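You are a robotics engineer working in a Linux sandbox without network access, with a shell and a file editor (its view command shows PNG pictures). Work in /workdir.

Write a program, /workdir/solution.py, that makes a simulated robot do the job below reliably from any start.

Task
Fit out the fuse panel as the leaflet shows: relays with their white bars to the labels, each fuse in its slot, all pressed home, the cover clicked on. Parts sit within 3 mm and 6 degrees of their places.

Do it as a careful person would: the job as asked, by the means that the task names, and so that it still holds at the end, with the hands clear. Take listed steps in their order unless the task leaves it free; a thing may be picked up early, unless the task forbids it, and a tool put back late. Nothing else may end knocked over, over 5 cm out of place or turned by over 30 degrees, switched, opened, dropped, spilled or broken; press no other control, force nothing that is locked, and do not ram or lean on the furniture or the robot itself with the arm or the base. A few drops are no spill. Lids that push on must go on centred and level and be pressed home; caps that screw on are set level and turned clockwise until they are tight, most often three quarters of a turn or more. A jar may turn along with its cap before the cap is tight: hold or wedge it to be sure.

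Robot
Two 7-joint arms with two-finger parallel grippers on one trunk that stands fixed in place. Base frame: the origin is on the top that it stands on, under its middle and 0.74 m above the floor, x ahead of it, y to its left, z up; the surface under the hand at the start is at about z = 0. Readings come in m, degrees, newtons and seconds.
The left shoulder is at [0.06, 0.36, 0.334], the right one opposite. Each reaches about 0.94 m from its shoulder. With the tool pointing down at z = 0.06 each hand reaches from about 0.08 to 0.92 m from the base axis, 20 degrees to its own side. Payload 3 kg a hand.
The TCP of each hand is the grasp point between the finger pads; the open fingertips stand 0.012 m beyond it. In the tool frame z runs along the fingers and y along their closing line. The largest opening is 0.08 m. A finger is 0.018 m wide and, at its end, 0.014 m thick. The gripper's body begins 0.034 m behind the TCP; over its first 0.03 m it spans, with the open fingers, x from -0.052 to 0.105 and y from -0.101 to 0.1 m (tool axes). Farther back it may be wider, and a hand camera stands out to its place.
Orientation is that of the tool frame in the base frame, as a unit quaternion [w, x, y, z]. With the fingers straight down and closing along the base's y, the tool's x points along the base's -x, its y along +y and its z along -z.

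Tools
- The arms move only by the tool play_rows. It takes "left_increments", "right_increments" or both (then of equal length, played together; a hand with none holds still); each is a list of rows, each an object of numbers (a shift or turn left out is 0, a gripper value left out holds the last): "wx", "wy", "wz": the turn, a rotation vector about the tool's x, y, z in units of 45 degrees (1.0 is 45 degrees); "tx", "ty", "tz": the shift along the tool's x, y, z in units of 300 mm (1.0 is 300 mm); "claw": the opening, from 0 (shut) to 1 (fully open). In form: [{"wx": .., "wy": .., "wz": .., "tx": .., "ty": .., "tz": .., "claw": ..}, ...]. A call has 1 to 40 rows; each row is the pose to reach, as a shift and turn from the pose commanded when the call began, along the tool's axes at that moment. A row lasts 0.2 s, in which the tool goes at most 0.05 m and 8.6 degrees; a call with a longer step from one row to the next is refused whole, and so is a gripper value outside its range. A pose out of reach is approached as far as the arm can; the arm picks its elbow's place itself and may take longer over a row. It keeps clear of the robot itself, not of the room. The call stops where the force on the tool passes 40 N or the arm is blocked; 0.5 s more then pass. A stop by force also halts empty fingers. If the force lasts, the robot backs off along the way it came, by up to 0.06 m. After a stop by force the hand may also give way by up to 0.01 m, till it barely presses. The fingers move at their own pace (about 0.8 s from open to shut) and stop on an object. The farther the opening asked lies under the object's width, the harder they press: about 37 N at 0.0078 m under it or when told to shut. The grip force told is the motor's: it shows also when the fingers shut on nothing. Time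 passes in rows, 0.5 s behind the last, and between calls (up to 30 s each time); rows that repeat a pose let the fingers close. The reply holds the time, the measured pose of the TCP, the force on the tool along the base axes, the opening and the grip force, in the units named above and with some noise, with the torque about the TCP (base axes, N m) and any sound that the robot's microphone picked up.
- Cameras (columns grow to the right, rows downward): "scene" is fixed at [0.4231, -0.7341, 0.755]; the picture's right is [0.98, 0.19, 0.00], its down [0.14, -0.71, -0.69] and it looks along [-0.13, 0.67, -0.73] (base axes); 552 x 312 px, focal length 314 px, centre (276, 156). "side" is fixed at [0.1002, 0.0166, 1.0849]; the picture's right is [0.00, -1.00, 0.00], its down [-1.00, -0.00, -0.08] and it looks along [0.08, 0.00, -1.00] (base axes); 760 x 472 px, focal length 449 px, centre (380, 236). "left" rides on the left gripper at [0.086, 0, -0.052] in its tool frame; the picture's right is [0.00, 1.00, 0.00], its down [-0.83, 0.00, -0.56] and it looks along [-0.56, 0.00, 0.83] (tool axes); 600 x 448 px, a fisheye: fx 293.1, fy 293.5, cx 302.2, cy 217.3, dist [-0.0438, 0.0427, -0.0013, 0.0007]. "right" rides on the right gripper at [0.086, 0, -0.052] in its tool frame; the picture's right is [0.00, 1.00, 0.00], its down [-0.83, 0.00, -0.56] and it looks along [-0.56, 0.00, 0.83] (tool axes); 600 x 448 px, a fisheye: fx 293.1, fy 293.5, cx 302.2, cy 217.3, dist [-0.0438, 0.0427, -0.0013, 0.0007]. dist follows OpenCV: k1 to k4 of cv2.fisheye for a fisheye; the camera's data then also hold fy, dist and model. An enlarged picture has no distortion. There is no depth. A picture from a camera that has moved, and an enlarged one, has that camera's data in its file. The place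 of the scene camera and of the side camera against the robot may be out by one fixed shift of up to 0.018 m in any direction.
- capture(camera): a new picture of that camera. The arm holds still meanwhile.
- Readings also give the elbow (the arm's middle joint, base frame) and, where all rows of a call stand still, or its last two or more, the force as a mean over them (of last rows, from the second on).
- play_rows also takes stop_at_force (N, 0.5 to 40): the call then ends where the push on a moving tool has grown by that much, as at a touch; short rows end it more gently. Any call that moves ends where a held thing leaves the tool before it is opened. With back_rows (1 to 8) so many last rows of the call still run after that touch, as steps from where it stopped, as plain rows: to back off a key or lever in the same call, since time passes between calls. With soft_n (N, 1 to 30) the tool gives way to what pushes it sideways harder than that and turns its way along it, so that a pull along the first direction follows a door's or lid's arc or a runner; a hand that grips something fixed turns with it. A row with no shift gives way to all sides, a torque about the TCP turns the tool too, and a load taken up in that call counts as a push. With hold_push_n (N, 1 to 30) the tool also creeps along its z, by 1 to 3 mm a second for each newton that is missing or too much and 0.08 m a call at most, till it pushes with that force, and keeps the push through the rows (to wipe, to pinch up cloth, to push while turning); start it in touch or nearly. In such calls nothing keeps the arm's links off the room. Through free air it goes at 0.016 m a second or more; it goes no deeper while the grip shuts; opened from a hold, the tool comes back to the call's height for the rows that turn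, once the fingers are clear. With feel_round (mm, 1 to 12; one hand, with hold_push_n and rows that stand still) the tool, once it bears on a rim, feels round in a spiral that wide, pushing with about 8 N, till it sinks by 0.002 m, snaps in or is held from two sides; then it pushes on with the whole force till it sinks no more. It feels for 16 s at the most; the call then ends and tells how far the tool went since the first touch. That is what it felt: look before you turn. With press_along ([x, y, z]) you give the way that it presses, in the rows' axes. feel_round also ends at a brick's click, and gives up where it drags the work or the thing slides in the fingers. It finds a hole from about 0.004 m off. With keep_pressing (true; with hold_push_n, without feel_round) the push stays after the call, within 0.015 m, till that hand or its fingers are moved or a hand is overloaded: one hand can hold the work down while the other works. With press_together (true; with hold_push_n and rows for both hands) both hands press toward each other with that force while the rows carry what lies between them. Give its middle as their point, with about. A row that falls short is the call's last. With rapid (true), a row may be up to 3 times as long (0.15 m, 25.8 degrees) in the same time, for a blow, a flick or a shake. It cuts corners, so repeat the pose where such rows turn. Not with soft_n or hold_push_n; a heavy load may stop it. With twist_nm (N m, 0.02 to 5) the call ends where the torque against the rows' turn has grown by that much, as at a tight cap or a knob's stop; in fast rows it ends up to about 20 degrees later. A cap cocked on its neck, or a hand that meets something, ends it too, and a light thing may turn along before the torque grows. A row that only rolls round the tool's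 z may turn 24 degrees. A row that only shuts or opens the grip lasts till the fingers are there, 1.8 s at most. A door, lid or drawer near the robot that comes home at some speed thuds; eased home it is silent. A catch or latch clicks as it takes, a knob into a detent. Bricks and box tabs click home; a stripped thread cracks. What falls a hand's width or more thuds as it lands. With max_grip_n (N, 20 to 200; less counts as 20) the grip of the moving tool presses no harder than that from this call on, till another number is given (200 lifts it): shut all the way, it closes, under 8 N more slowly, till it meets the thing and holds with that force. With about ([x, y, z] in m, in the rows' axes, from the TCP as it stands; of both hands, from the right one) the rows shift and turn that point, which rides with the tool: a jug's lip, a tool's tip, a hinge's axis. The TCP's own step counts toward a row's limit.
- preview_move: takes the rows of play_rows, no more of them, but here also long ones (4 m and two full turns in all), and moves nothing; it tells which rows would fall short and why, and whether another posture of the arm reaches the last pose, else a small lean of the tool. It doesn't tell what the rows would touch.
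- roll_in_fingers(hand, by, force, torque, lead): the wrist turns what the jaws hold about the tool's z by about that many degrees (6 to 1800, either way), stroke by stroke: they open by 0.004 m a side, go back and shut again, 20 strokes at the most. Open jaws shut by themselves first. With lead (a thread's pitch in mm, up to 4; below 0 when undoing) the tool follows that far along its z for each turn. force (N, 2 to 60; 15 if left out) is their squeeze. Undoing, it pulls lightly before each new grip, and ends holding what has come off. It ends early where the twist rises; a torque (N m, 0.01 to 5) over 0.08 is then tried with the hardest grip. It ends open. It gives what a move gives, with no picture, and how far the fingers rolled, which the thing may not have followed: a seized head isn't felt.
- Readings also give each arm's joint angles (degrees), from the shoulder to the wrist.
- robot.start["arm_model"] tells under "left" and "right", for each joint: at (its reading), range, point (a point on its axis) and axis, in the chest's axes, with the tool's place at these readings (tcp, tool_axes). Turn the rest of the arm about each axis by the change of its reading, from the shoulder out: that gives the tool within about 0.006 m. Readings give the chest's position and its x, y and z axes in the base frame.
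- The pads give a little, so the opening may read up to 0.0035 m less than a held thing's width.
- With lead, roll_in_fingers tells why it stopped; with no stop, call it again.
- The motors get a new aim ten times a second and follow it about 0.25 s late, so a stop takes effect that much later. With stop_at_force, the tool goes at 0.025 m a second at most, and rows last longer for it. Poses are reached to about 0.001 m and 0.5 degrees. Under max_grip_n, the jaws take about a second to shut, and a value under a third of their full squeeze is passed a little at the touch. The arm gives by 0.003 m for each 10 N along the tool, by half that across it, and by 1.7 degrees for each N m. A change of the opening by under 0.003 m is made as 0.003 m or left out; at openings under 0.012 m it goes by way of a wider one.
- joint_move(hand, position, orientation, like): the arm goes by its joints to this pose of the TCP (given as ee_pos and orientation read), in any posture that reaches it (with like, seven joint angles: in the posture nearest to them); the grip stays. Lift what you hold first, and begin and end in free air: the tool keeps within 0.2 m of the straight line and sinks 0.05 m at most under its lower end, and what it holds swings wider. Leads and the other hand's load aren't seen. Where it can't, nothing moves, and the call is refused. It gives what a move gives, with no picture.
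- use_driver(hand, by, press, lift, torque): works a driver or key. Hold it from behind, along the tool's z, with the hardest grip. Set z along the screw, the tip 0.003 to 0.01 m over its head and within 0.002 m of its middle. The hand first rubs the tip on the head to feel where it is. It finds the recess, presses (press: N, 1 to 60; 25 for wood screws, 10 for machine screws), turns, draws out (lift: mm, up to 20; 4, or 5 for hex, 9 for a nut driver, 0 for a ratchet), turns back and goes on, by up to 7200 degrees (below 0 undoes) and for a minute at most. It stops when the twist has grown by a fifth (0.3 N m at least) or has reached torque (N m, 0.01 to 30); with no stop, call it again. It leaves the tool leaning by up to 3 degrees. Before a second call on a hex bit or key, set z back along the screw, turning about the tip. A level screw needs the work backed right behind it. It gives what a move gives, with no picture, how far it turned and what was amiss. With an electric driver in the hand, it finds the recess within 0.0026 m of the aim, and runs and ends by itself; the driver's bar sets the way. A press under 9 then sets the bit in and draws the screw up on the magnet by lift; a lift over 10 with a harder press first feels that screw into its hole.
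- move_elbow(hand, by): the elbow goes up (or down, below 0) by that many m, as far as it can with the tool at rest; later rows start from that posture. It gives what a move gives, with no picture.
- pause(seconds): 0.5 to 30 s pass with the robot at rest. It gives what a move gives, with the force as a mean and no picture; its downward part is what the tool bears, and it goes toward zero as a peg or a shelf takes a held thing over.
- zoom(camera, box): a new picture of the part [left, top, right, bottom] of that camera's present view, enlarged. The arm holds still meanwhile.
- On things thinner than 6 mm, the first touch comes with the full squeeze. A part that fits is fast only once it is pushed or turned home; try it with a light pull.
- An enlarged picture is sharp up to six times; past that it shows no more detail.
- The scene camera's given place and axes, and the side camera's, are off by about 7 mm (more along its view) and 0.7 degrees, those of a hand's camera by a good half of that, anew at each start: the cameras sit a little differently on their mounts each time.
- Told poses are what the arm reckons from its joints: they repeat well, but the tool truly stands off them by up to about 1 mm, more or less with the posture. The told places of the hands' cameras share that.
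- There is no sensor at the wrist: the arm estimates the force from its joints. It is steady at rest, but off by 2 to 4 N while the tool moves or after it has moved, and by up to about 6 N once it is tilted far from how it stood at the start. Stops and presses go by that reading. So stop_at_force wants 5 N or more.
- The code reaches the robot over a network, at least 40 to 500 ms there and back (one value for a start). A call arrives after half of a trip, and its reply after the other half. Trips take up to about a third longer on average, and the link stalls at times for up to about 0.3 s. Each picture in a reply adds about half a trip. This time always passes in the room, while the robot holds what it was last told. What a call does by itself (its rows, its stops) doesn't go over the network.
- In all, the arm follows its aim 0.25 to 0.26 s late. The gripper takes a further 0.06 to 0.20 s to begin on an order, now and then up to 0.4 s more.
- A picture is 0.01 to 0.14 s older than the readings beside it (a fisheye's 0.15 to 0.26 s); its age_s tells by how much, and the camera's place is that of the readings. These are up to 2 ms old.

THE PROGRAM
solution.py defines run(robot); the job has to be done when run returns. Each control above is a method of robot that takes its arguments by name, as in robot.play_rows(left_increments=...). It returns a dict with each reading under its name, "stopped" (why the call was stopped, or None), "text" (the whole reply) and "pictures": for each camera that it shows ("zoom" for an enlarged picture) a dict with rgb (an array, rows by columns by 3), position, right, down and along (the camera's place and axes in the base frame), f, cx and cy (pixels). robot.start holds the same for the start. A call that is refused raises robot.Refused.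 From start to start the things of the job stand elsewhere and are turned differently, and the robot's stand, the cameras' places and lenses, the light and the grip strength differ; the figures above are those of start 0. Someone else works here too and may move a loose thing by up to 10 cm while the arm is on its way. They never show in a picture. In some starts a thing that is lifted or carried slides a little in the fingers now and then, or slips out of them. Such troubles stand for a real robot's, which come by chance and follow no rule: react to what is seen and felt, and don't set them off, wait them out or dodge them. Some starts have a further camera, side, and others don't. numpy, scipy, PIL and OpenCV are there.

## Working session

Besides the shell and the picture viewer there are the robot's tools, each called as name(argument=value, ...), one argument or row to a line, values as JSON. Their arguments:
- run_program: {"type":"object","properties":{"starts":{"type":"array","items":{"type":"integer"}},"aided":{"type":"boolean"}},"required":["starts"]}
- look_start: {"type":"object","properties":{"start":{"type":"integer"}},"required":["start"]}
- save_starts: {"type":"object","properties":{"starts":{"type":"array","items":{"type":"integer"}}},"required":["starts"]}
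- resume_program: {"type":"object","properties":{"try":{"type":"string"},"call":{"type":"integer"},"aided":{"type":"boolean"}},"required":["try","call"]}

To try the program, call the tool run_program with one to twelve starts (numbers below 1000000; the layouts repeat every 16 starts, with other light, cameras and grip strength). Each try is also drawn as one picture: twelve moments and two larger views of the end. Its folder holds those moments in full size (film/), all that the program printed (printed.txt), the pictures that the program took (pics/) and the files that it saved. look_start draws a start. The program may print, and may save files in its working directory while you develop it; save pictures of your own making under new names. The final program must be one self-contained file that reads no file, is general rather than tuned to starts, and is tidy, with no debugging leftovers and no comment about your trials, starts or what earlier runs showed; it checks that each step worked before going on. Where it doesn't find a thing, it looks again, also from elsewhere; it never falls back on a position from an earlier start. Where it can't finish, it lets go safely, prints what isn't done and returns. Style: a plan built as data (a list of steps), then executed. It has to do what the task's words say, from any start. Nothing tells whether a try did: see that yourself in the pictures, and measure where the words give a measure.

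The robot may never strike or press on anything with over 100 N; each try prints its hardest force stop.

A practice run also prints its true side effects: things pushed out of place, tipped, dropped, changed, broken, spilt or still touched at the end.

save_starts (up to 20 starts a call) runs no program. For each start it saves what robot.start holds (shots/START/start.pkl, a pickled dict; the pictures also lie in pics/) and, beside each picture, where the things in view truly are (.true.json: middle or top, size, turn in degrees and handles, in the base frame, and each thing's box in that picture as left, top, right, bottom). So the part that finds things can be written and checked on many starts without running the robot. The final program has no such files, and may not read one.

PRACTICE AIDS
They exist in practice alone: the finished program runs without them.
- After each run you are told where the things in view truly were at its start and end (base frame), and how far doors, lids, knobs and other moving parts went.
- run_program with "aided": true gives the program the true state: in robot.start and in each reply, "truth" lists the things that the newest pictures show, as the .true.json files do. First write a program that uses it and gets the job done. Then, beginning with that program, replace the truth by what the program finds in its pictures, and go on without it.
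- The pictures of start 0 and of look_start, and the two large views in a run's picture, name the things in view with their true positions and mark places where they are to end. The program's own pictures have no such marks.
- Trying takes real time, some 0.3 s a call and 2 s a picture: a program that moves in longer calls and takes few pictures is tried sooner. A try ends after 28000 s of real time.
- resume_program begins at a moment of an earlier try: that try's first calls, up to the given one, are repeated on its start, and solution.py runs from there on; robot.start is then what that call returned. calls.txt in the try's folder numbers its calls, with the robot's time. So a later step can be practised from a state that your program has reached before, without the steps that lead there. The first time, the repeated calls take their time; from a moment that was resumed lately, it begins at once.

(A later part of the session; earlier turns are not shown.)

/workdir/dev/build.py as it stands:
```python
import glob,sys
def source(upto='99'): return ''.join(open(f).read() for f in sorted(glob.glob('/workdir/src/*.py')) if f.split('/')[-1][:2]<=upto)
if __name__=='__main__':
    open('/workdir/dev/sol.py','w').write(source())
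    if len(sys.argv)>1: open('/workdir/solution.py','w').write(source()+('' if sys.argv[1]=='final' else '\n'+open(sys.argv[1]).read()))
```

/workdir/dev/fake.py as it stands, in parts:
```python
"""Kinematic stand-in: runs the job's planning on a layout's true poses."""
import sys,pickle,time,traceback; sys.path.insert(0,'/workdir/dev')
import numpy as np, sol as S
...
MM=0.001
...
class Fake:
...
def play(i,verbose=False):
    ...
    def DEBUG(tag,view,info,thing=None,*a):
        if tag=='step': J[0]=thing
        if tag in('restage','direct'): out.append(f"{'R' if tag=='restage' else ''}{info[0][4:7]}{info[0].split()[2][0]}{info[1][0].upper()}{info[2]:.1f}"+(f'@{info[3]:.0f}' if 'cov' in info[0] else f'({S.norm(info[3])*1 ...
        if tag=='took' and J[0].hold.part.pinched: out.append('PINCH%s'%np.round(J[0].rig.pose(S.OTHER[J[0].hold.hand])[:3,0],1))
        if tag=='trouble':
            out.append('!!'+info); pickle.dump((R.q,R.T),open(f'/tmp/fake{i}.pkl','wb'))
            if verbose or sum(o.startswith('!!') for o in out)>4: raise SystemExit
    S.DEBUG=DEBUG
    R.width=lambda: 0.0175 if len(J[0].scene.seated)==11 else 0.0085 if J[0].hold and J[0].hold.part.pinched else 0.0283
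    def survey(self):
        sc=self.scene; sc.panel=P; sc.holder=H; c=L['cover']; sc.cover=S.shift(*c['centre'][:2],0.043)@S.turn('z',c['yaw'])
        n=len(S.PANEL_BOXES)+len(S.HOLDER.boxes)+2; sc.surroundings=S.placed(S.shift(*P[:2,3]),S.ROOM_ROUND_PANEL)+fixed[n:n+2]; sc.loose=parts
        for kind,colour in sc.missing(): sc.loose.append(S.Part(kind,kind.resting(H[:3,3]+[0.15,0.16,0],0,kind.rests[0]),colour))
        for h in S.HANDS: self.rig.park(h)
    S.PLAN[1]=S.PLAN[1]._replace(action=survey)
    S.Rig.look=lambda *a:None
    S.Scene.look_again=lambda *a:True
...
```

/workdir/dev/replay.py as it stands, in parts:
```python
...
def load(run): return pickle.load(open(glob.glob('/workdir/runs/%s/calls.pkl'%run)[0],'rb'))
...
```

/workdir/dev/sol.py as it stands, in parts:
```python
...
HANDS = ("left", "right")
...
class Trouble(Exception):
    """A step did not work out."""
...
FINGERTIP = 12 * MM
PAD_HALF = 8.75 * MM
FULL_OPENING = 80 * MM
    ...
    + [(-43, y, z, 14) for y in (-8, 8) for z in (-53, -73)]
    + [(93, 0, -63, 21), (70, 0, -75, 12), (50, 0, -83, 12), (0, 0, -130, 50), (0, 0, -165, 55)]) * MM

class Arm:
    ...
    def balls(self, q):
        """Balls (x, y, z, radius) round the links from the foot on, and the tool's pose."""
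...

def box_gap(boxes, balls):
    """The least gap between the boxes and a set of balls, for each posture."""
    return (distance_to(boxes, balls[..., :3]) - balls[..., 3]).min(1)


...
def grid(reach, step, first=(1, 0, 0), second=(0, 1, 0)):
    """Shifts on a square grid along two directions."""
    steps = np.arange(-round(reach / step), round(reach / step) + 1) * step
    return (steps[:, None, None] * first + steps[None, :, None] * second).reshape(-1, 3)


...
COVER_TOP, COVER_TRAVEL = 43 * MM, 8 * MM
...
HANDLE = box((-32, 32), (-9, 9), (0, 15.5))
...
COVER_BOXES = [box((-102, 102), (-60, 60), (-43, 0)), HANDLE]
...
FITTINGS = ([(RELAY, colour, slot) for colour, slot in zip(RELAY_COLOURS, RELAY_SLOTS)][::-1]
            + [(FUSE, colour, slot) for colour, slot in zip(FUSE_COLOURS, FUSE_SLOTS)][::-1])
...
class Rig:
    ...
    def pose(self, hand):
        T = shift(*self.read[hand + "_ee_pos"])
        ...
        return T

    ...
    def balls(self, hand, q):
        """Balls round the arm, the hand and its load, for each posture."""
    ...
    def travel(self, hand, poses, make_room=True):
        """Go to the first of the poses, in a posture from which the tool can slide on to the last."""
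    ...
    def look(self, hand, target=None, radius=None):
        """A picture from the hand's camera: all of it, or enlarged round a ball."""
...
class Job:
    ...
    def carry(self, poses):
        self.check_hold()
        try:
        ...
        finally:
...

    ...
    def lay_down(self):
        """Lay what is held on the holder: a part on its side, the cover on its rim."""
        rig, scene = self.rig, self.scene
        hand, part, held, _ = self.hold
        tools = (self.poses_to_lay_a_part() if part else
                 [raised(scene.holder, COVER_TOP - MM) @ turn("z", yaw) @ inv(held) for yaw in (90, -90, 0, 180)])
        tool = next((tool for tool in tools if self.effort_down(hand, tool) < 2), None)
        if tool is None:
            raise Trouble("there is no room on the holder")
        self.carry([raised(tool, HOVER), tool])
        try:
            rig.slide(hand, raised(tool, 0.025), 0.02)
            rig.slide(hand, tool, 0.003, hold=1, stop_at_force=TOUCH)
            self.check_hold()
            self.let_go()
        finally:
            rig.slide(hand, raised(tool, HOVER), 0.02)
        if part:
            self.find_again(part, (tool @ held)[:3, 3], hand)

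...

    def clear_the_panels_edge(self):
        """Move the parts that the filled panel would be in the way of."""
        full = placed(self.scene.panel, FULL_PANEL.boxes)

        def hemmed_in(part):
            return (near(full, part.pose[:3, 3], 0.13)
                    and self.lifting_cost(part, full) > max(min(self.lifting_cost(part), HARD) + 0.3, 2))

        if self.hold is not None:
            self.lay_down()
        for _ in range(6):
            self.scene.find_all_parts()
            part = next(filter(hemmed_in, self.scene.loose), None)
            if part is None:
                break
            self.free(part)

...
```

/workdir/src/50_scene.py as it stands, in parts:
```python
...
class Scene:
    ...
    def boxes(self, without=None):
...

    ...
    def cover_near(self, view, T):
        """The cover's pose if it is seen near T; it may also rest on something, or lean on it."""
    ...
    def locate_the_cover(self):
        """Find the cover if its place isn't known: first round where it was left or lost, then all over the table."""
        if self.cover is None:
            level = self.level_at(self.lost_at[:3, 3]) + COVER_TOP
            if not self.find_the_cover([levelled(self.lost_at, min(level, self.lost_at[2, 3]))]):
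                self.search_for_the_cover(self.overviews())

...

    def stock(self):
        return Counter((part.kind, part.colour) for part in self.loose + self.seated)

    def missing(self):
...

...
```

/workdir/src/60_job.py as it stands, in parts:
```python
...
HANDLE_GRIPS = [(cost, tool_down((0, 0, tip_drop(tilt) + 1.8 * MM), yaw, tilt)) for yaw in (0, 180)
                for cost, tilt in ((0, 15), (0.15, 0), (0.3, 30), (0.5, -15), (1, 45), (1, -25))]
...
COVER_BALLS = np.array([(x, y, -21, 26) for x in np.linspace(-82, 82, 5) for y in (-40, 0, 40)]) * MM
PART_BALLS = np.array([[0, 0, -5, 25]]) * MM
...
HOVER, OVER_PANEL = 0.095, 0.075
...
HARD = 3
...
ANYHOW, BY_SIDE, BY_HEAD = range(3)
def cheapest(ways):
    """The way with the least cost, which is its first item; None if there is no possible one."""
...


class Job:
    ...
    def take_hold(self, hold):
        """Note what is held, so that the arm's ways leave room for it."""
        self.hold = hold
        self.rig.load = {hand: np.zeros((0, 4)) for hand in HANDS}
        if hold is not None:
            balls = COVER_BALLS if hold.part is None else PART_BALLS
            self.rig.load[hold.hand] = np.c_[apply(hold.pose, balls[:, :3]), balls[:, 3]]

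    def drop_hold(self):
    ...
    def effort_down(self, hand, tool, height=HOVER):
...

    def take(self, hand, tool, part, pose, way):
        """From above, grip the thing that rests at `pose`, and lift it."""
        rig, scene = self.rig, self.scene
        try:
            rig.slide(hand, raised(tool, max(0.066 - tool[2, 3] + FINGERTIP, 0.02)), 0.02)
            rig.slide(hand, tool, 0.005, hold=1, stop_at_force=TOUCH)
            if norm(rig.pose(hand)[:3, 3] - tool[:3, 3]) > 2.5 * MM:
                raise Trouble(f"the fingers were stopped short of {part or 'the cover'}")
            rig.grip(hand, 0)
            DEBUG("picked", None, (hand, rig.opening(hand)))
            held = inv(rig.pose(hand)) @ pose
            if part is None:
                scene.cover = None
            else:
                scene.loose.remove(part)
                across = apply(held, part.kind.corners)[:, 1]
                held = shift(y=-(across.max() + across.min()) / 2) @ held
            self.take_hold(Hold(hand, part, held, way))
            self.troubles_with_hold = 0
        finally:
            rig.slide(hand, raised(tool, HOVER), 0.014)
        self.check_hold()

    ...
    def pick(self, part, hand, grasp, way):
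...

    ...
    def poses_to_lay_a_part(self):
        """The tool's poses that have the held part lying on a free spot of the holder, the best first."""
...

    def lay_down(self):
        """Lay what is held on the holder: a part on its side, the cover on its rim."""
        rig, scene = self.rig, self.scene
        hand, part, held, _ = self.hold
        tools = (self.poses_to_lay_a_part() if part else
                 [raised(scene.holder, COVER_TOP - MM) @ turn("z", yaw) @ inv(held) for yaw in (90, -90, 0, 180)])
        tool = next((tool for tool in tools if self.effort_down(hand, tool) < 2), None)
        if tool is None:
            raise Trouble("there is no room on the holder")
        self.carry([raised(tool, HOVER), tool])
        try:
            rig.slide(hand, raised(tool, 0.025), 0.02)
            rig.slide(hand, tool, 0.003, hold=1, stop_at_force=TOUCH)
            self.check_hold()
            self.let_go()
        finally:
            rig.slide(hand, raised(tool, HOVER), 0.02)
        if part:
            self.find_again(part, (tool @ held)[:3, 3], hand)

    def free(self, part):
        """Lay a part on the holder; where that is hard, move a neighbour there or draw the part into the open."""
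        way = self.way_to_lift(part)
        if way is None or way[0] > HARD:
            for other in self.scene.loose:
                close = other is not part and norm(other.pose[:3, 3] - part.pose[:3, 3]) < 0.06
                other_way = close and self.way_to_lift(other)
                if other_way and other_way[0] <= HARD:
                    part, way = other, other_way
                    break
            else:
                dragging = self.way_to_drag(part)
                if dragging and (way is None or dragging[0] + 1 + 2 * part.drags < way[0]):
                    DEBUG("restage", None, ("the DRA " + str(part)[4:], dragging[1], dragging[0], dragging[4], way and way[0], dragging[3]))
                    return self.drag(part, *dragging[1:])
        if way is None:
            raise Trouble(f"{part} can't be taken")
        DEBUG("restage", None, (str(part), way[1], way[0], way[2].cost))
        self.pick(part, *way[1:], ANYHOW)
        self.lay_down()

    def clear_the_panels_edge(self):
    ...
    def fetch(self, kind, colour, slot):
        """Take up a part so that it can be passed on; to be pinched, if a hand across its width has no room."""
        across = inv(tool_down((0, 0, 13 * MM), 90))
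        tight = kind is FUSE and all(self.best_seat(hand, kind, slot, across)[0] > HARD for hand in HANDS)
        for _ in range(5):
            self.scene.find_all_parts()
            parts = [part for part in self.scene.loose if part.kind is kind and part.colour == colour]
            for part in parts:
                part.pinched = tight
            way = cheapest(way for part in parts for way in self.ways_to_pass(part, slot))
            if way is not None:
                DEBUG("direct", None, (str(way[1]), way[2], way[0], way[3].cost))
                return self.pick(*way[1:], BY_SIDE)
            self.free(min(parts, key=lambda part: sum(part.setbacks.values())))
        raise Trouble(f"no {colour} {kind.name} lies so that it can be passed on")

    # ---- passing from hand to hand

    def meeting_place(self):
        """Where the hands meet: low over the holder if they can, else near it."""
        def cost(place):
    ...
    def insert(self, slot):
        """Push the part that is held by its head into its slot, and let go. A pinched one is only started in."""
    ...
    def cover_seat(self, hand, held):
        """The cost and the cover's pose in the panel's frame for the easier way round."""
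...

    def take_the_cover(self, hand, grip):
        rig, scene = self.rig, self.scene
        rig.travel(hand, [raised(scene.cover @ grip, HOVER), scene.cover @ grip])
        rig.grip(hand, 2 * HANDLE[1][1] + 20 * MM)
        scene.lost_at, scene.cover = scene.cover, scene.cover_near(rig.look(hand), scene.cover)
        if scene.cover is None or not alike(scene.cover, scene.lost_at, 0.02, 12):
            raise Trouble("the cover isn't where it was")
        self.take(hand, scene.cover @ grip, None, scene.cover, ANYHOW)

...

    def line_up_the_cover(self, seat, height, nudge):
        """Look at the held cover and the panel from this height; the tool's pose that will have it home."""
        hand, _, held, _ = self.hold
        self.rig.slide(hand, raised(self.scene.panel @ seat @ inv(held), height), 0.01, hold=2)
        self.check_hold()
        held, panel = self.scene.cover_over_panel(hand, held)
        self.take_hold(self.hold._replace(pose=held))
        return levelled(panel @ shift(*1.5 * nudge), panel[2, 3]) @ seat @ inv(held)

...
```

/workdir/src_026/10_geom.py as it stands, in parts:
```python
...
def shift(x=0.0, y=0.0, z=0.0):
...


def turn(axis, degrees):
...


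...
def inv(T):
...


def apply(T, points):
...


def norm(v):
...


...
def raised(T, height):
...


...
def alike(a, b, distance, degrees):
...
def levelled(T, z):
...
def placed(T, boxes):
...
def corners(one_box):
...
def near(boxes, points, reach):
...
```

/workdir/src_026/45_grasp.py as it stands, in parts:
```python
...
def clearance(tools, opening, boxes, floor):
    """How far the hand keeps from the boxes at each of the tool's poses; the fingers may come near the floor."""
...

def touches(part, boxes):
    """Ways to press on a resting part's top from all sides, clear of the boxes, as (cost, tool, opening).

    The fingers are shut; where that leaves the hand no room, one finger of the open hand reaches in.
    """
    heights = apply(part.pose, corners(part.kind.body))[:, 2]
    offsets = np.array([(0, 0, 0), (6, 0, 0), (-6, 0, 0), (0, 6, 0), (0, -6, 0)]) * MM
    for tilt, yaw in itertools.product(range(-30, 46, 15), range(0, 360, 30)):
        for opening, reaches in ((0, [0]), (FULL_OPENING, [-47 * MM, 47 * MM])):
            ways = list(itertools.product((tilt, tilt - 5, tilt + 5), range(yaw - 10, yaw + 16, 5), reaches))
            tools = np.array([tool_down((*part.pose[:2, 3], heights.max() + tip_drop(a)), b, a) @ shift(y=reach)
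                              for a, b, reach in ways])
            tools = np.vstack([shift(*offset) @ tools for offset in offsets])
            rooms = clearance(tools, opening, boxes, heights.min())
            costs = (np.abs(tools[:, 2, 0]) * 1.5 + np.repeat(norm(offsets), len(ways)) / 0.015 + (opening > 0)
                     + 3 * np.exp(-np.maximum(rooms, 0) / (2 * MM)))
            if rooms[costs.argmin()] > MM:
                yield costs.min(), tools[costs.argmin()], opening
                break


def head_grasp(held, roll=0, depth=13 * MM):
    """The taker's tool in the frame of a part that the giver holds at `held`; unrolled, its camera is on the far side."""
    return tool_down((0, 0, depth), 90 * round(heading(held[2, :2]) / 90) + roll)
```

```bash
cd /workdir && cp -r src src_028 && python3 - <<'E'
import re
def sub(f,a,b):
    s=open(f).read(); assert s.count(a)==1,(f,a,s.count(a)); open(f,'w').write(s.replace(a,b))
sub('src/10_geom.py','''    + [(93, 0, -63, 21), (70, 0, -75, 12), (50, 0, -83, 12), (0, 0, -130, 50), (0, 0, -165, 55)]) * MM''',
'''    + [(91, y, -68, 19) for y in (-7, 7)]
    + [(70, 0, -75, 12), (50, 0, -83, 12), (0, 0, -130, 50), (0, 0, -165, 55)]) * MM''')
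s=open('src/45_grasp.py').read()
a=s.index('def touches('); b=s.index('def head_grasp(')
s=s[:a]+'''def touches(part, boxes):
    """Ways to press on a resting part's top from all sides, clear of the boxes, as (cost, tool, opening).

    The fingers are shut; where that leaves the hand no room, one finger of the open hand reaches in.
    """
    heights = apply(part.pose, corners(part.kind.body))[:, 2]
    steps = np.array(list(itertools.product((0, -1, 1), repeat=4))) * [5 * MM, 5 * MM, 10, 5]

    def best_near(way, opening, reach):
        """Vary where the fingertip's lowest edge touches (x, y) and the tool's yaw and tilt, in ever finer steps."""
        for scale in (1, 0.5, 0.25):
            ways = way + scale * steps
            tools = np.tile(shift(*part.pose[:2, 3], heights.max()), (len(ways), 1, 1))
            angles = np.insert(ways[:, 2:], 1, 180, axis=1)
            tools[:, :3, :3] = Rotation.from_euler("ZXY", angles, degrees=True).as_matrix()
            tools[:, :3, 3] = apply(tools, [[0, reach, -FINGERTIP]])[:, 0] + np.pad(ways[:, :2], ((0, 0), (0, 1)))
            tools[:, :3, 3] += tools[:, :3, 0] * PAD_HALF * np.sign(ways[:, 3:])
            rooms, off = clearance(tools, opening, boxes, heights.min()), norm(ways[:, :2])
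            costs = np.abs(tools[:, 2, 0]) * 1.5 + off / 0.015 + (opening > 0) + 3 * np.exp(-rooms / (2 * MM))
            k = np.where(off < 8 * MM, costs, np.inf).argmin()
            way = ways[k]
            if abs(rooms[k]) > 10 * MM * scale:
                break
        return [(costs[k], tools[k], opening)] if rooms[k] > MM else []

    for way in itertools.product([0], [0], range(0, 360, 30), range(-30, 46, 15)):
        yield from (best_near(way, 0, 0)
                    or best_near(way, FULL_OPENING, -47 * MM) + best_near(way, FULL_OPENING, 47 * MM))


'''+s[b:]
open('src/45_grasp.py','w').write(s)
f='src/60_job.py'
sub(f,'''    def lay_down(self):
        """Lay what is held on the holder: a part on its side, the cover on its rim."""
        rig, scene = self.rig, self.scene
        hand, part, held, _ = self.hold
        tools = (self.poses_to_lay_a_part() if part else
                 [raised(scene.holder, COVER_TOP - MM) @ turn("z", yaw) @ inv(held) for yaw in (90, -90, 0, 180)])
        tool = next((tool for tool in tools if self.effort_down(hand, tool) < 2), None)
        if tool is None:
            raise Trouble("there is no room on the holder")
''','''    def poses_to_lay_the_cover(self):
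        """The tool's poses that have the cover on the holder or, while parts need that, in the open nearby."""
        scene, (hand, _, held, _) = self.scene, self.hold
        if len(scene.seated) == len(FITTINGS):
            return [raised(scene.holder, COVER_TOP - MM) @ turn("z", yaw) @ inv(held) for yaw in (90, -90, 0, 180)]
        below = levelled(self.rig.pose(hand) @ held, COVER_TOP - MM)
        spots = [shift(*step) @ below for step in grid(0.15, 0.03)]
        spots = [T for T in spots if T[0, 3] > 0.12 and abs(T[1, 3] - scene.panel[1, 3]) < 0.45]
        rooms = box_gap(scene.boxes(), np.array([carried_balls(T, COVER_BALLS) for T in spots]))
        return [spots[k] @ inv(held) for k in np.argsort(-rooms) if rooms[k] > 0.01]

    def lay_down(self):
        """Lay down what is held: a part on its side, the cover on its rim."""
        rig = self.rig
        hand, part, held, _ = self.hold
        tools = self.poses_to_lay_a_part() if part else self.poses_to_lay_the_cover()
        tool = next((tool for tool in tools if self.effort_down(hand, tool) < 2), None)
        if tool is None:
            raise Trouble(f"there is no room to lay down {part or 'the cover'}")
''')
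sub(f,'''            balls = COVER_BALLS if hold.part is None else PART_BALLS
            self.rig.load[hold.hand] = np.c_[apply(hold.pose, balls[:, :3]), balls[:, 3]]
''','''            self.rig.load[hold.hand] = carried_balls(hold.pose, PART_BALLS if hold.part else COVER_BALLS)
''')
sub('src/10_geom.py','''def box_gap(boxes, balls):''','''def carried_balls(T, balls):
    return np.c_[apply(T, balls[:, :3]), balls[:, 3]]


def box_gap(boxes, balls):''')
sub(f,'''        """Lay a part on the holder; where that is hard, move a neighbour there or draw the part into the open."""''',
'''        """Lay a part on the holder. Where that is hard, move a neighbour there or draw the part into the open;
        where nothing goes, move the cover away from it."""''')
sub(f,'''        if way is None:
            raise Trouble(f"{part} can't be taken")
        DEBUG("restage", None, (str(part), way[1], way[0], way[2].cost))
        self.pick(part, *way[1:], ANYHOW)
        self.lay_down()
''','''        if way is not None:
            DEBUG("restage", None, (str(part), way[1], way[0], way[2].cost))
            self.pick(part, *way[1:], ANYHOW)
        elif near(placed(self.scene.cover, COVER_BOXES), part.pose[:3, 3], 0.13):
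            self.take_the_cover(0)
        else:
            self.scene.forget(part)
            raise Trouble(f"{part} can't be taken")
        self.lay_down()
''')
sub(f,'''            scene.loose.remove(part)
            scene.lost_at = part.pose
''','''            scene.forget(part)
''')
sub('src/50_scene.py','''    def stock(self):''','''    def forget(self, part):
        """Strike a part off the list, so that it is looked for anew."""
        self.loose.remove(part)
        self.lost_at = part.pose

    def stock(self):''')
sub('src/50_scene.py','''all over the table."""
        if self.missing() and self.lost_at is not None:''','''all over the table."""
        self.locate_the_cover()
        if self.missing() and self.lost_at is not None:''')
s=open(f).read(); a=s.index('    def take_the_cover('); b=s.index('    def line_up_the_cover(')
s=s[:a]+'''    def take_the_cover(self, most):
        """Take the cover by its handle, and tell the cost of putting it on so, which counts up to `most`."""
        rig, scene = self.rig, self.scene
        scene.locate_the_cover()
        ways = []
        for hand, (cost, grip) in itertools.product(HANDS, HANDLE_GRIPS):
            tool = scene.cover @ grip
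            if clearance(tool[None], 0.04, scene.boxes(COVER_BOXES), 0)[0] > 5 * MM:
                seating = self.cover_seat(hand, inv(grip))[0]
                ways.append((cost + self.effort_down(hand, tool) + min(seating, most), seating, hand, grip))
        if cheapest(ways) is None:
            raise Trouble("the cover can't be taken")
        cost, seating, hand, grip = cheapest(ways)
        DEBUG("direct", None, ("the cov er", hand, cost, np.degrees(np.arcsin(grip[2, 0])), seating))
        rig.travel(hand, [raised(scene.cover @ grip, HOVER), scene.cover @ grip])
        rig.grip(hand, 2 * HANDLE[1][1] + 20 * MM)
        scene.lost_at, scene.cover = scene.cover, scene.cover_near(rig.look(hand), scene.cover)
        if scene.cover is None or not alike(scene.cover, scene.lost_at, 0.02, 12):
            raise Trouble("the cover isn't where it was")
        self.take(hand, scene.cover @ grip, None, scene.cover, ANYHOW)
        return seating

    def fetch_the_cover(self):
        """Take the cover; by way of the holder where no hand can both take it and put it on."""
        if self.take_the_cover(HARD) > HARD:
            self.lay_down()
            self.take_the_cover(np.inf)

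'''+s[b:]
open(f,'w').write(s)
E
python3 dev/build.py && sed -i 's/R.width=lambda: 0.0175 if len(J\[0\].scene.seated)==11 else/R.width=lambda: 0.0175 if len(J[0].scene.seated)==11 or J[0].hold and J[0].hold.part is None else/' dev/fake.py && OMP_NUM_THREADS=1 timeout 560 python3 dev/fake.py "[12]"
```

```text
12 RDRAgL3.9(14cm,vs5.0o) !!clear the panel's edge: the yellow fuse can't be taken !!clear the panel's edge: the yellow fuse can't be taken !!clear the panel's edge: the yellow fuse can't be taken !!clear the panel's edge: the yellow fuse can't be taken !!clear the panel's edge: the yellow fuse can't be taken | calls 17 jm 6 short 0 185sTraceback (most recent call last):
  File "<stdin>", line 4, in <module>
  File "<stdin>", line 3, in sub
AssertionError: ('src/10_geom.py', '    + [(93, 0, -63, 21), (70, 0, -75, 12), (50, 0, -83, 12), (0, 0, -130, 50), (0, 0, -165, 55)]) * MM', 0)
```

```bash
cd /workdir && grep -n -A5 "^PALM_BALLS" src/10_geom.py | cat -A | cut -c1-130; diff -r src src_028 && echo same
```

```text
same
```

```bash
cd /workdir && grep -n "PALM_BALLS =" src/*; ls -la src; head -c 300 src/20_robot.py
```

```text
src/20_robot.py:35:PALM_BALLS = np.array(
total 132
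drwxr-xr-x  2 agent agent  4096 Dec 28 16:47 .
drwxr-xr-x 13 agent agent  4096 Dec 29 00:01 ..
-rw-r--r--  1 agent agent   849 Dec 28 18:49 00_head.py
-rw-r--r--  1 agent agent  3379 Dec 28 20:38 10_geom.py
-rw-r--r--  1 agent agent  6496 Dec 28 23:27 20_robot.py
-rw-r--r--  1 agent agent 10438 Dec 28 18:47 30_see.py
-rw-r--r--  1 agent agent  7736 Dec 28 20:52 35_things.py
-rw-r--r--  1 agent agent  6131 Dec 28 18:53 37_chart.py
-rw-r--r--  1 agent agent 13274 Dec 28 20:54 40_rig.py
-rw-r--r--  1 agent agent  6363 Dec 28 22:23 45_grasp.py
-rw-r--r--  1 agent agent 21248 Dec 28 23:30 50_scene.py
-rw-r--r--  1 agent agent 32473 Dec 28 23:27 60_job.py
# ---------------------------------------------------------------- the robot's shape

FINGERTIP = 12 * MM
PAD_HALF = 8.75 * MM
FULL_OPENING = 80 * MM
CAMERA_MOUNT = shift(0.086, 0, -0.052) @ turn("y", -34.2) @ turn("z", 90)
ROBOT_POST = [box((-52, 52), (-52, 52), (0, 48)), box((-130, 72), (-30, 30),
```

```bash
cd /workdir && cat > dev/ed.py <<'E'
def sub(f,a,b):
    import glob
    f=glob.glob(f'/workdir/src/{f}*')[0]; s=open(f).read(); assert s.count(a)==1,(f,a,s.count(a)); open(f,'w').write(s.replace(a,b))
def between(f,a,b,new):
    import glob
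    f=glob.glob(f'/workdir/src/{f}*')[0]; s=open(f).read(); i=s.index(a); j=s.index(b,i) if b else len(s); open(f,'w').write(s[:i]+new+s[j:])
E
cat > /tmp/ed1.py <<'E'
import sys; sys.path.insert(0,'/workdir/dev')
from ed import *
sub('20','''    + [(93, 0, -63, 21), (70, 0, -75, 12), (50, 0, -83, 12), (0, 0, -130, 50), (0, 0, -165, 55)]) * MM''',
'''    + [(91, y, -68, 19) for y in (-7, 7)]
    + [(70, 0, -75, 12), (50, 0, -83, 12), (0, 0, -130, 50), (0, 0, -165, 55)]) * MM''')
between('45','def touches(','def head_grasp(','''def touches(part, boxes):
    """Ways to press on a resting part's top from all sides, clear of the boxes, as (cost, tool, opening).

    The fingers are shut; where that leaves the hand no room, one finger of the open hand reaches in.
    """
    heights = apply(part.pose, corners(part.kind.body))[:, 2]
    steps = np.array(list(itertools.product((0, -1, 1), repeat=4))) * [5 * MM, 5 * MM, 10, 5]

    def best_near(way, opening, reach):
        """Vary where the fingertip's lowest edge touches (x, y) and the tool's yaw and tilt, in ever finer steps."""
        for scale in (1, 0.5, 0.25):
            ways = way + scale * steps
            tools = np.tile(shift(*part.pose[:2, 3], heights.max()), (len(ways), 1, 1))
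            angles = np.insert(ways[:, 2:], 1, 180, axis=1)
            tools[:, :3, :3] = Rotation.from_euler("ZXY", angles, degrees=True).as_matrix()
            tools[:, :3, 3] = apply(tools, [[0, reach, -FINGERTIP]])[:, 0] + np.pad(ways[:, :2], ((0, 0), (0, 1)))
            tools[:, :3, 3] += tools[:, :3, 0] * PAD_HALF * np.sign(ways[:, 3:])
            rooms, off = clearance(tools, opening, boxes, heights.min()), norm(ways[:, :2])
            costs = np.abs(tools[:, 2, 0]) * 1.5 + off / 0.015 + (opening > 0) + 3 * np.exp(-rooms / (2 * MM))
            k = np.where(off < 8 * MM, costs, np.inf).argmin()
            way = ways[k]
            if abs(rooms[k]) > 10 * MM * scale:
                break
        return [(costs[k], tools[k], opening)] if rooms[k] > MM else []

    for way in itertools.product([0], [0], range(0, 360, 30), range(-30, 46, 15)):
        yield from (best_near(way, 0, 0)
                    or best_near(way, FULL_OPENING, -47 * MM) + best_near(way, FULL_OPENING, 47 * MM))


''')
f='60'
between(f,'    def lay_down(self):','        self.carry([raised(tool, HOVER), tool])','''    def poses_to_lay_the_cover(self):
        """The tool's poses that have the cover on the holder or, while parts need that, in the open nearby."""
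        scene, (hand, _, held, _) = self.scene, self.hold
        if len(scene.seated) == len(FITTINGS):
            return [raised(scene.holder, COVER_TOP - MM) @ turn("z", yaw) @ inv(held) for yaw in (90, -90, 0, 180)]
        below = levelled(self.rig.pose(hand) @ held, COVER_TOP - MM)
        spots = [shift(*step) @ below for step in grid(0.15, 0.03)]
        spots = [T for T in spots if T[0, 3] > 0.12 and abs(T[1, 3] - scene.panel[1, 3]) < 0.45]
        rooms = box_gap(scene.boxes(), np.reshape([placed_balls(T, COVER_BALLS) for T in spots], (-1, 15, 4)))
        return [spots[k] @ inv(held) for k in np.argsort(-rooms) if rooms[k] > 0.01]

    def lay_down(self):
        """Lay down what is held: a part on its side, the cover on its rim."""
        rig = self.rig
        hand, part, held, _ = self.hold
        tools = self.poses_to_lay_a_part() if part else self.poses_to_lay_the_cover()
        tool = next((tool for tool in tools if self.effort_down(hand, tool) < 2), None)
        if tool is None:
            raise Trouble(f"there is no room to lay down {part or 'the cover'}")
''')
sub(f,'''            balls = COVER_BALLS if hold.part is None else PART_BALLS
            self.rig.load[hold.hand] = np.c_[apply(hold.pose, balls[:, :3]), balls[:, 3]]
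''','''            self.rig.load[hold.hand] = placed_balls(hold.pose, PART_BALLS if hold.part else COVER_BALLS)
''')
sub('20','''def box_gap(boxes, balls):''','''def placed_balls(T, balls):
    return np.c_[apply(T, balls[:, :3]), balls[:, 3]]


def box_gap(boxes, balls):''')
sub(f,'''        """Lay a part on the holder; where that is hard, move a neighbour there or draw the part into the open."""''',
'''        """Lay a part on the holder.

        Where that is hard, a neighbour goes there or the part is drawn into the open; at worst the cover makes way.
        """''')
between(f,'''        if way is None:
            raise Trouble(f"{part} can't be taken")''','''    def clear_the_panels_edge''','''        if way is not None:
            DEBUG("restage", None, (str(part), way[1], way[0], way[2].cost))
            self.pick(part, *way[1:], ANYHOW)
        elif near(placed(self.scene.cover, COVER_BOXES), part.pose[:3, 3], 0.13):
            self.take_the_cover(0)
        else:
            self.scene.forget(part)
            raise Trouble(f"{part} can't be taken")
        self.lay_down()

''')
sub(f,'''            scene.loose.remove(part)
            scene.lost_at = part.pose
''','''            scene.forget(part)
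''')
sub('50','''    def stock(self):''','''    def forget(self, part):
        """Strike a part off the list, so that it is looked for anew."""
        self.loose.remove(part)
        self.lost_at = part.pose

    def stock(self):''')
sub('50','''all over the table."""
        if self.missing() and self.lost_at is not None:''','''all over the table."""
        self.locate_the_cover()
        if self.missing() and self.lost_at is not None:''')
between(f,'    def take_the_cover(','    def line_up_the_cover(','''    def take_the_cover(self, most):
        """Take the cover by its handle; gives the cost of putting it on from that grip, which counts up to `most`."""
        rig, scene = self.rig, self.scene
        scene.locate_the_cover()
        ways = []
        for hand, (cost, grip) in itertools.product(HANDS, HANDLE_GRIPS):
            tool = scene.cover @ grip
            if clearance(tool[None], 0.04, scene.boxes(COVER_BOXES), 0)[0] > 5 * MM:
                seating = self.cover_seat(hand, inv(grip))[0]
                ways.append((cost + self.effort_down(hand, tool) + min(seating, most), seating, hand, grip))
        if cheapest(ways) is None:
            raise Trouble("the cover can't be taken")
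        cost, seating, hand, grip = cheapest(ways)
        DEBUG("direct", None, ("the cov er", hand, cost, np.degrees(np.arcsin(grip[2, 0])), seating))
        rig.travel(hand, [raised(scene.cover @ grip, HOVER), scene.cover @ grip])
        rig.grip(hand, 2 * HANDLE[1][1] + 20 * MM)
        scene.lost_at, scene.cover = scene.cover, scene.cover_near(rig.look(hand), scene.cover)
        if scene.cover is None or not alike(scene.cover, scene.lost_at, 0.02, 12):
            raise Trouble("the cover isn't where it was")
        self.take(hand, scene.cover @ grip, None, scene.cover, ANYHOW)
        return seating

    def fetch_the_cover(self):
        """Take the cover; by way of the holder where no hand can both take it and put it on."""
        if self.take_the_cover(HARD) > HARD:
            self.lay_down()
            self.take_the_cover(np.inf)

''')
E
python3 /tmp/ed1.py && python3 dev/build.py && OMP_NUM_THREADS=1 timeout 560 python3 dev/fake.py "[12]"
```

```text
12 RgrefL4.2 coveR0.9@30 RDRAyR6.1(14cm,vs99.0) RbrorR0.2 brorL2.2 grerR1.0 grerR0.4 grefL1.3 blufL1.1 RyelfL1.0 yelfL1.5 orafR1.9 redfR0.9 RyelfR2.1 yelfR0.9 grefR0.4 blufL1.4 coveR2.6@45 | calls 444 jm 140 short 0 126s
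```

```bash
cd /workdir && python3 dev/build.py dev/dbg.py
```

```text
(no output)
```

run_program(
  starts=[12,28],
)

```text
start 12: the program ran to its end; ended at 1846 s after 915 calls; force stops 0; side effects: none; picture: runs/029_start12/film.png
truly, at the start (base frame, m): blue fuse middle [0.284, 0.042, 0.004], turned -5.0 degrees; green fuse middle [0.181, -0.311, 0.004], turned -119.0 degrees; yellow fuse middle [0.45, 0.018, 0.004], turned 138.0 degrees; red fuse middle [0.349, 0.053, 0.004], turned -85.0 degrees; orange fuse middle [0.203, -0.025, 0.004], turned 164.0 degrees; yellow fuse middle [0.183, -0.404, 0.004], turned -30.0 degrees; blue fuse middle [0.195, -0.222, 0.004], turned 12.0 degrees; green fuse middle [0.373, -0.548, 0.004], turned -23.0 degrees; grey relay middle [0.472, -0.264, 0.014], turned -121.0 degrees; grey relay middle [0.482, -0.122, 0.014], turned 168.0 degrees; brown relay middle [0.471, -0.348, 0.014], turned -114.0 degrees; clear fuse panel cover middle [0.142, -0.559, 0.03], turned 151.0 degrees; fuse panel leaflet middle [0.649, -0.295, 0.133], turned -85.0 degrees; green scrap tray middle [0.32, 0.175, 0.018], turned -90.0 degrees; dirty paper filter middle [0.415, 0.31, 0.028], turned -90.0 degrees; wooden fuse holder middle [0.335, -0.12, 0.009], turned -90.0 degrees
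truly, at the end (base frame, m): blue fuse middle [0.288, -0.427, 0.038], turned -90.0 degrees; green fuse middle [0.288, -0.312, 0.038], turned -90.0 degrees; yellow fuse middle [0.288, -0.404, 0.038], turned -90.0 degrees; red fuse middle [0.288, -0.358, 0.039], turned -90.0 degrees; orange fuse middle [0.288, -0.381, 0.038], turned -90.0 degrees; yellow fuse middle [0.288, -0.336, 0.039], turned -90.0 degrees; blue fuse middle [0.288, -0.29, 0.038], turned -90.0 degrees; green fuse middle [0.288, -0.451, 0.038], turned -90.0 degrees; grey relay middle [0.341, -0.37, 0.042], turned -90.0 degrees; grey relay middle [0.341, -0.31, 0.042], turned -90.0 degrees; brown relay middle [0.341, -0.43, 0.042], turned -91.0 degrees; clear fuse panel cover middle [0.31, -0.37, 0.055], turned 90.0 degrees; yellow foam sleeve middle [0.275, 0.705, 0.026], turned -90.0 degrees
clear the panel's edge: no way for the right arm
clear the panel's edge: no way for the right arm
clear the panel's edge: no way for the right arm
clear the panel's edge: no way for the right arm
clear the panel's edge: no way for the left arm
clear the panel's edge: the fingers were stopped short of the green fuse
clear the panel's edge: no way for the right arm
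clear the panel's edge: no way for the right arm
The panel is fitted out and closed.
real 2450

start 28: the program ran to its end; ended at 1660 s after 878 calls; force stops 0; side effects: none; picture: runs/029_start28/film.png
truly, at the start (base frame, m): blue fuse middle [0.284, 0.042, 0.004], turned -5.0 degrees; green fuse middle [0.181, -0.311, 0.004], turned -119.0 degrees; yellow fuse middle [0.45, 0.018, 0.004], turned 138.0 degrees; red fuse middle [0.349, 0.053, 0.004], turned -85.0 degrees; orange fuse middle [0.203, -0.025, 0.004], turned 164.0 degrees; yellow fuse middle [0.183, -0.404, 0.004], turned -30.0 degrees; blue fuse middle [0.195, -0.222, 0.004], turned 12.0 degrees; green fuse middle [0.373, -0.548, 0.004], turned -23.0 degrees; grey relay middle [0.472, -0.264, 0.014], turned -121.0 degrees; grey relay middle [0.482, -0.122, 0.014], turned 168.0 degrees; brown relay middle [0.471, -0.348, 0.014], turned -114.0 degrees; clear fuse panel cover middle [0.142, -0.559, 0.03], turned 151.0 degrees; fuse panel leaflet middle [0.649, -0.295, 0.133], turned -85.0 degrees; wooden fuse holder middle [0.335, -0.12, 0.009], turned -90.0 degrees
truly, at the end (base frame, m): blue fuse middle [0.288, -0.427, 0.038], turned -90.0 degrees; green fuse middle [0.288, -0.313, 0.038], turned -90.0 degrees; yellow fuse middle [0.288, -0.404, 0.038], turned -90.0 degrees; red fuse middle [0.288, -0.358, 0.038], turned -90.0 degrees; orange fuse middle [0.288, -0.381, 0.038], turned -90.0 degrees; yellow fuse middle [0.288, -0.335, 0.039], turned -90.0 degrees; blue fuse middle [0.288, -0.289, 0.038], turned -90.0 degrees; green fuse middle [0.288, -0.45, 0.038], turned -90.0 degrees; grey relay middle [0.341, -0.31, 0.043], turned -90.0 degrees; grey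 relay middle [0.341, -0.37, 0.042], turned -90.0 degrees; brown relay middle [0.341, -0.43, 0.042], turned -90.0 degrees; clear fuse panel cover middle [0.31, -0.37, 0.055], turned 90.0 degrees; yellow foam sleeve middle [0.275, 0.705, 0.026], turned -90.0 degrees
clear the panel's edge: no way for the right arm
clear the panel's edge: no way for the right arm
clear the panel's edge: no way for the right arm
clear the panel's edge: no way for the left arm
fit the grey relay: the grey relay is not in the right hand
fit the grey relay: the grey relay is not in the left hand
The panel is fitted out and closed.
real 2294
```

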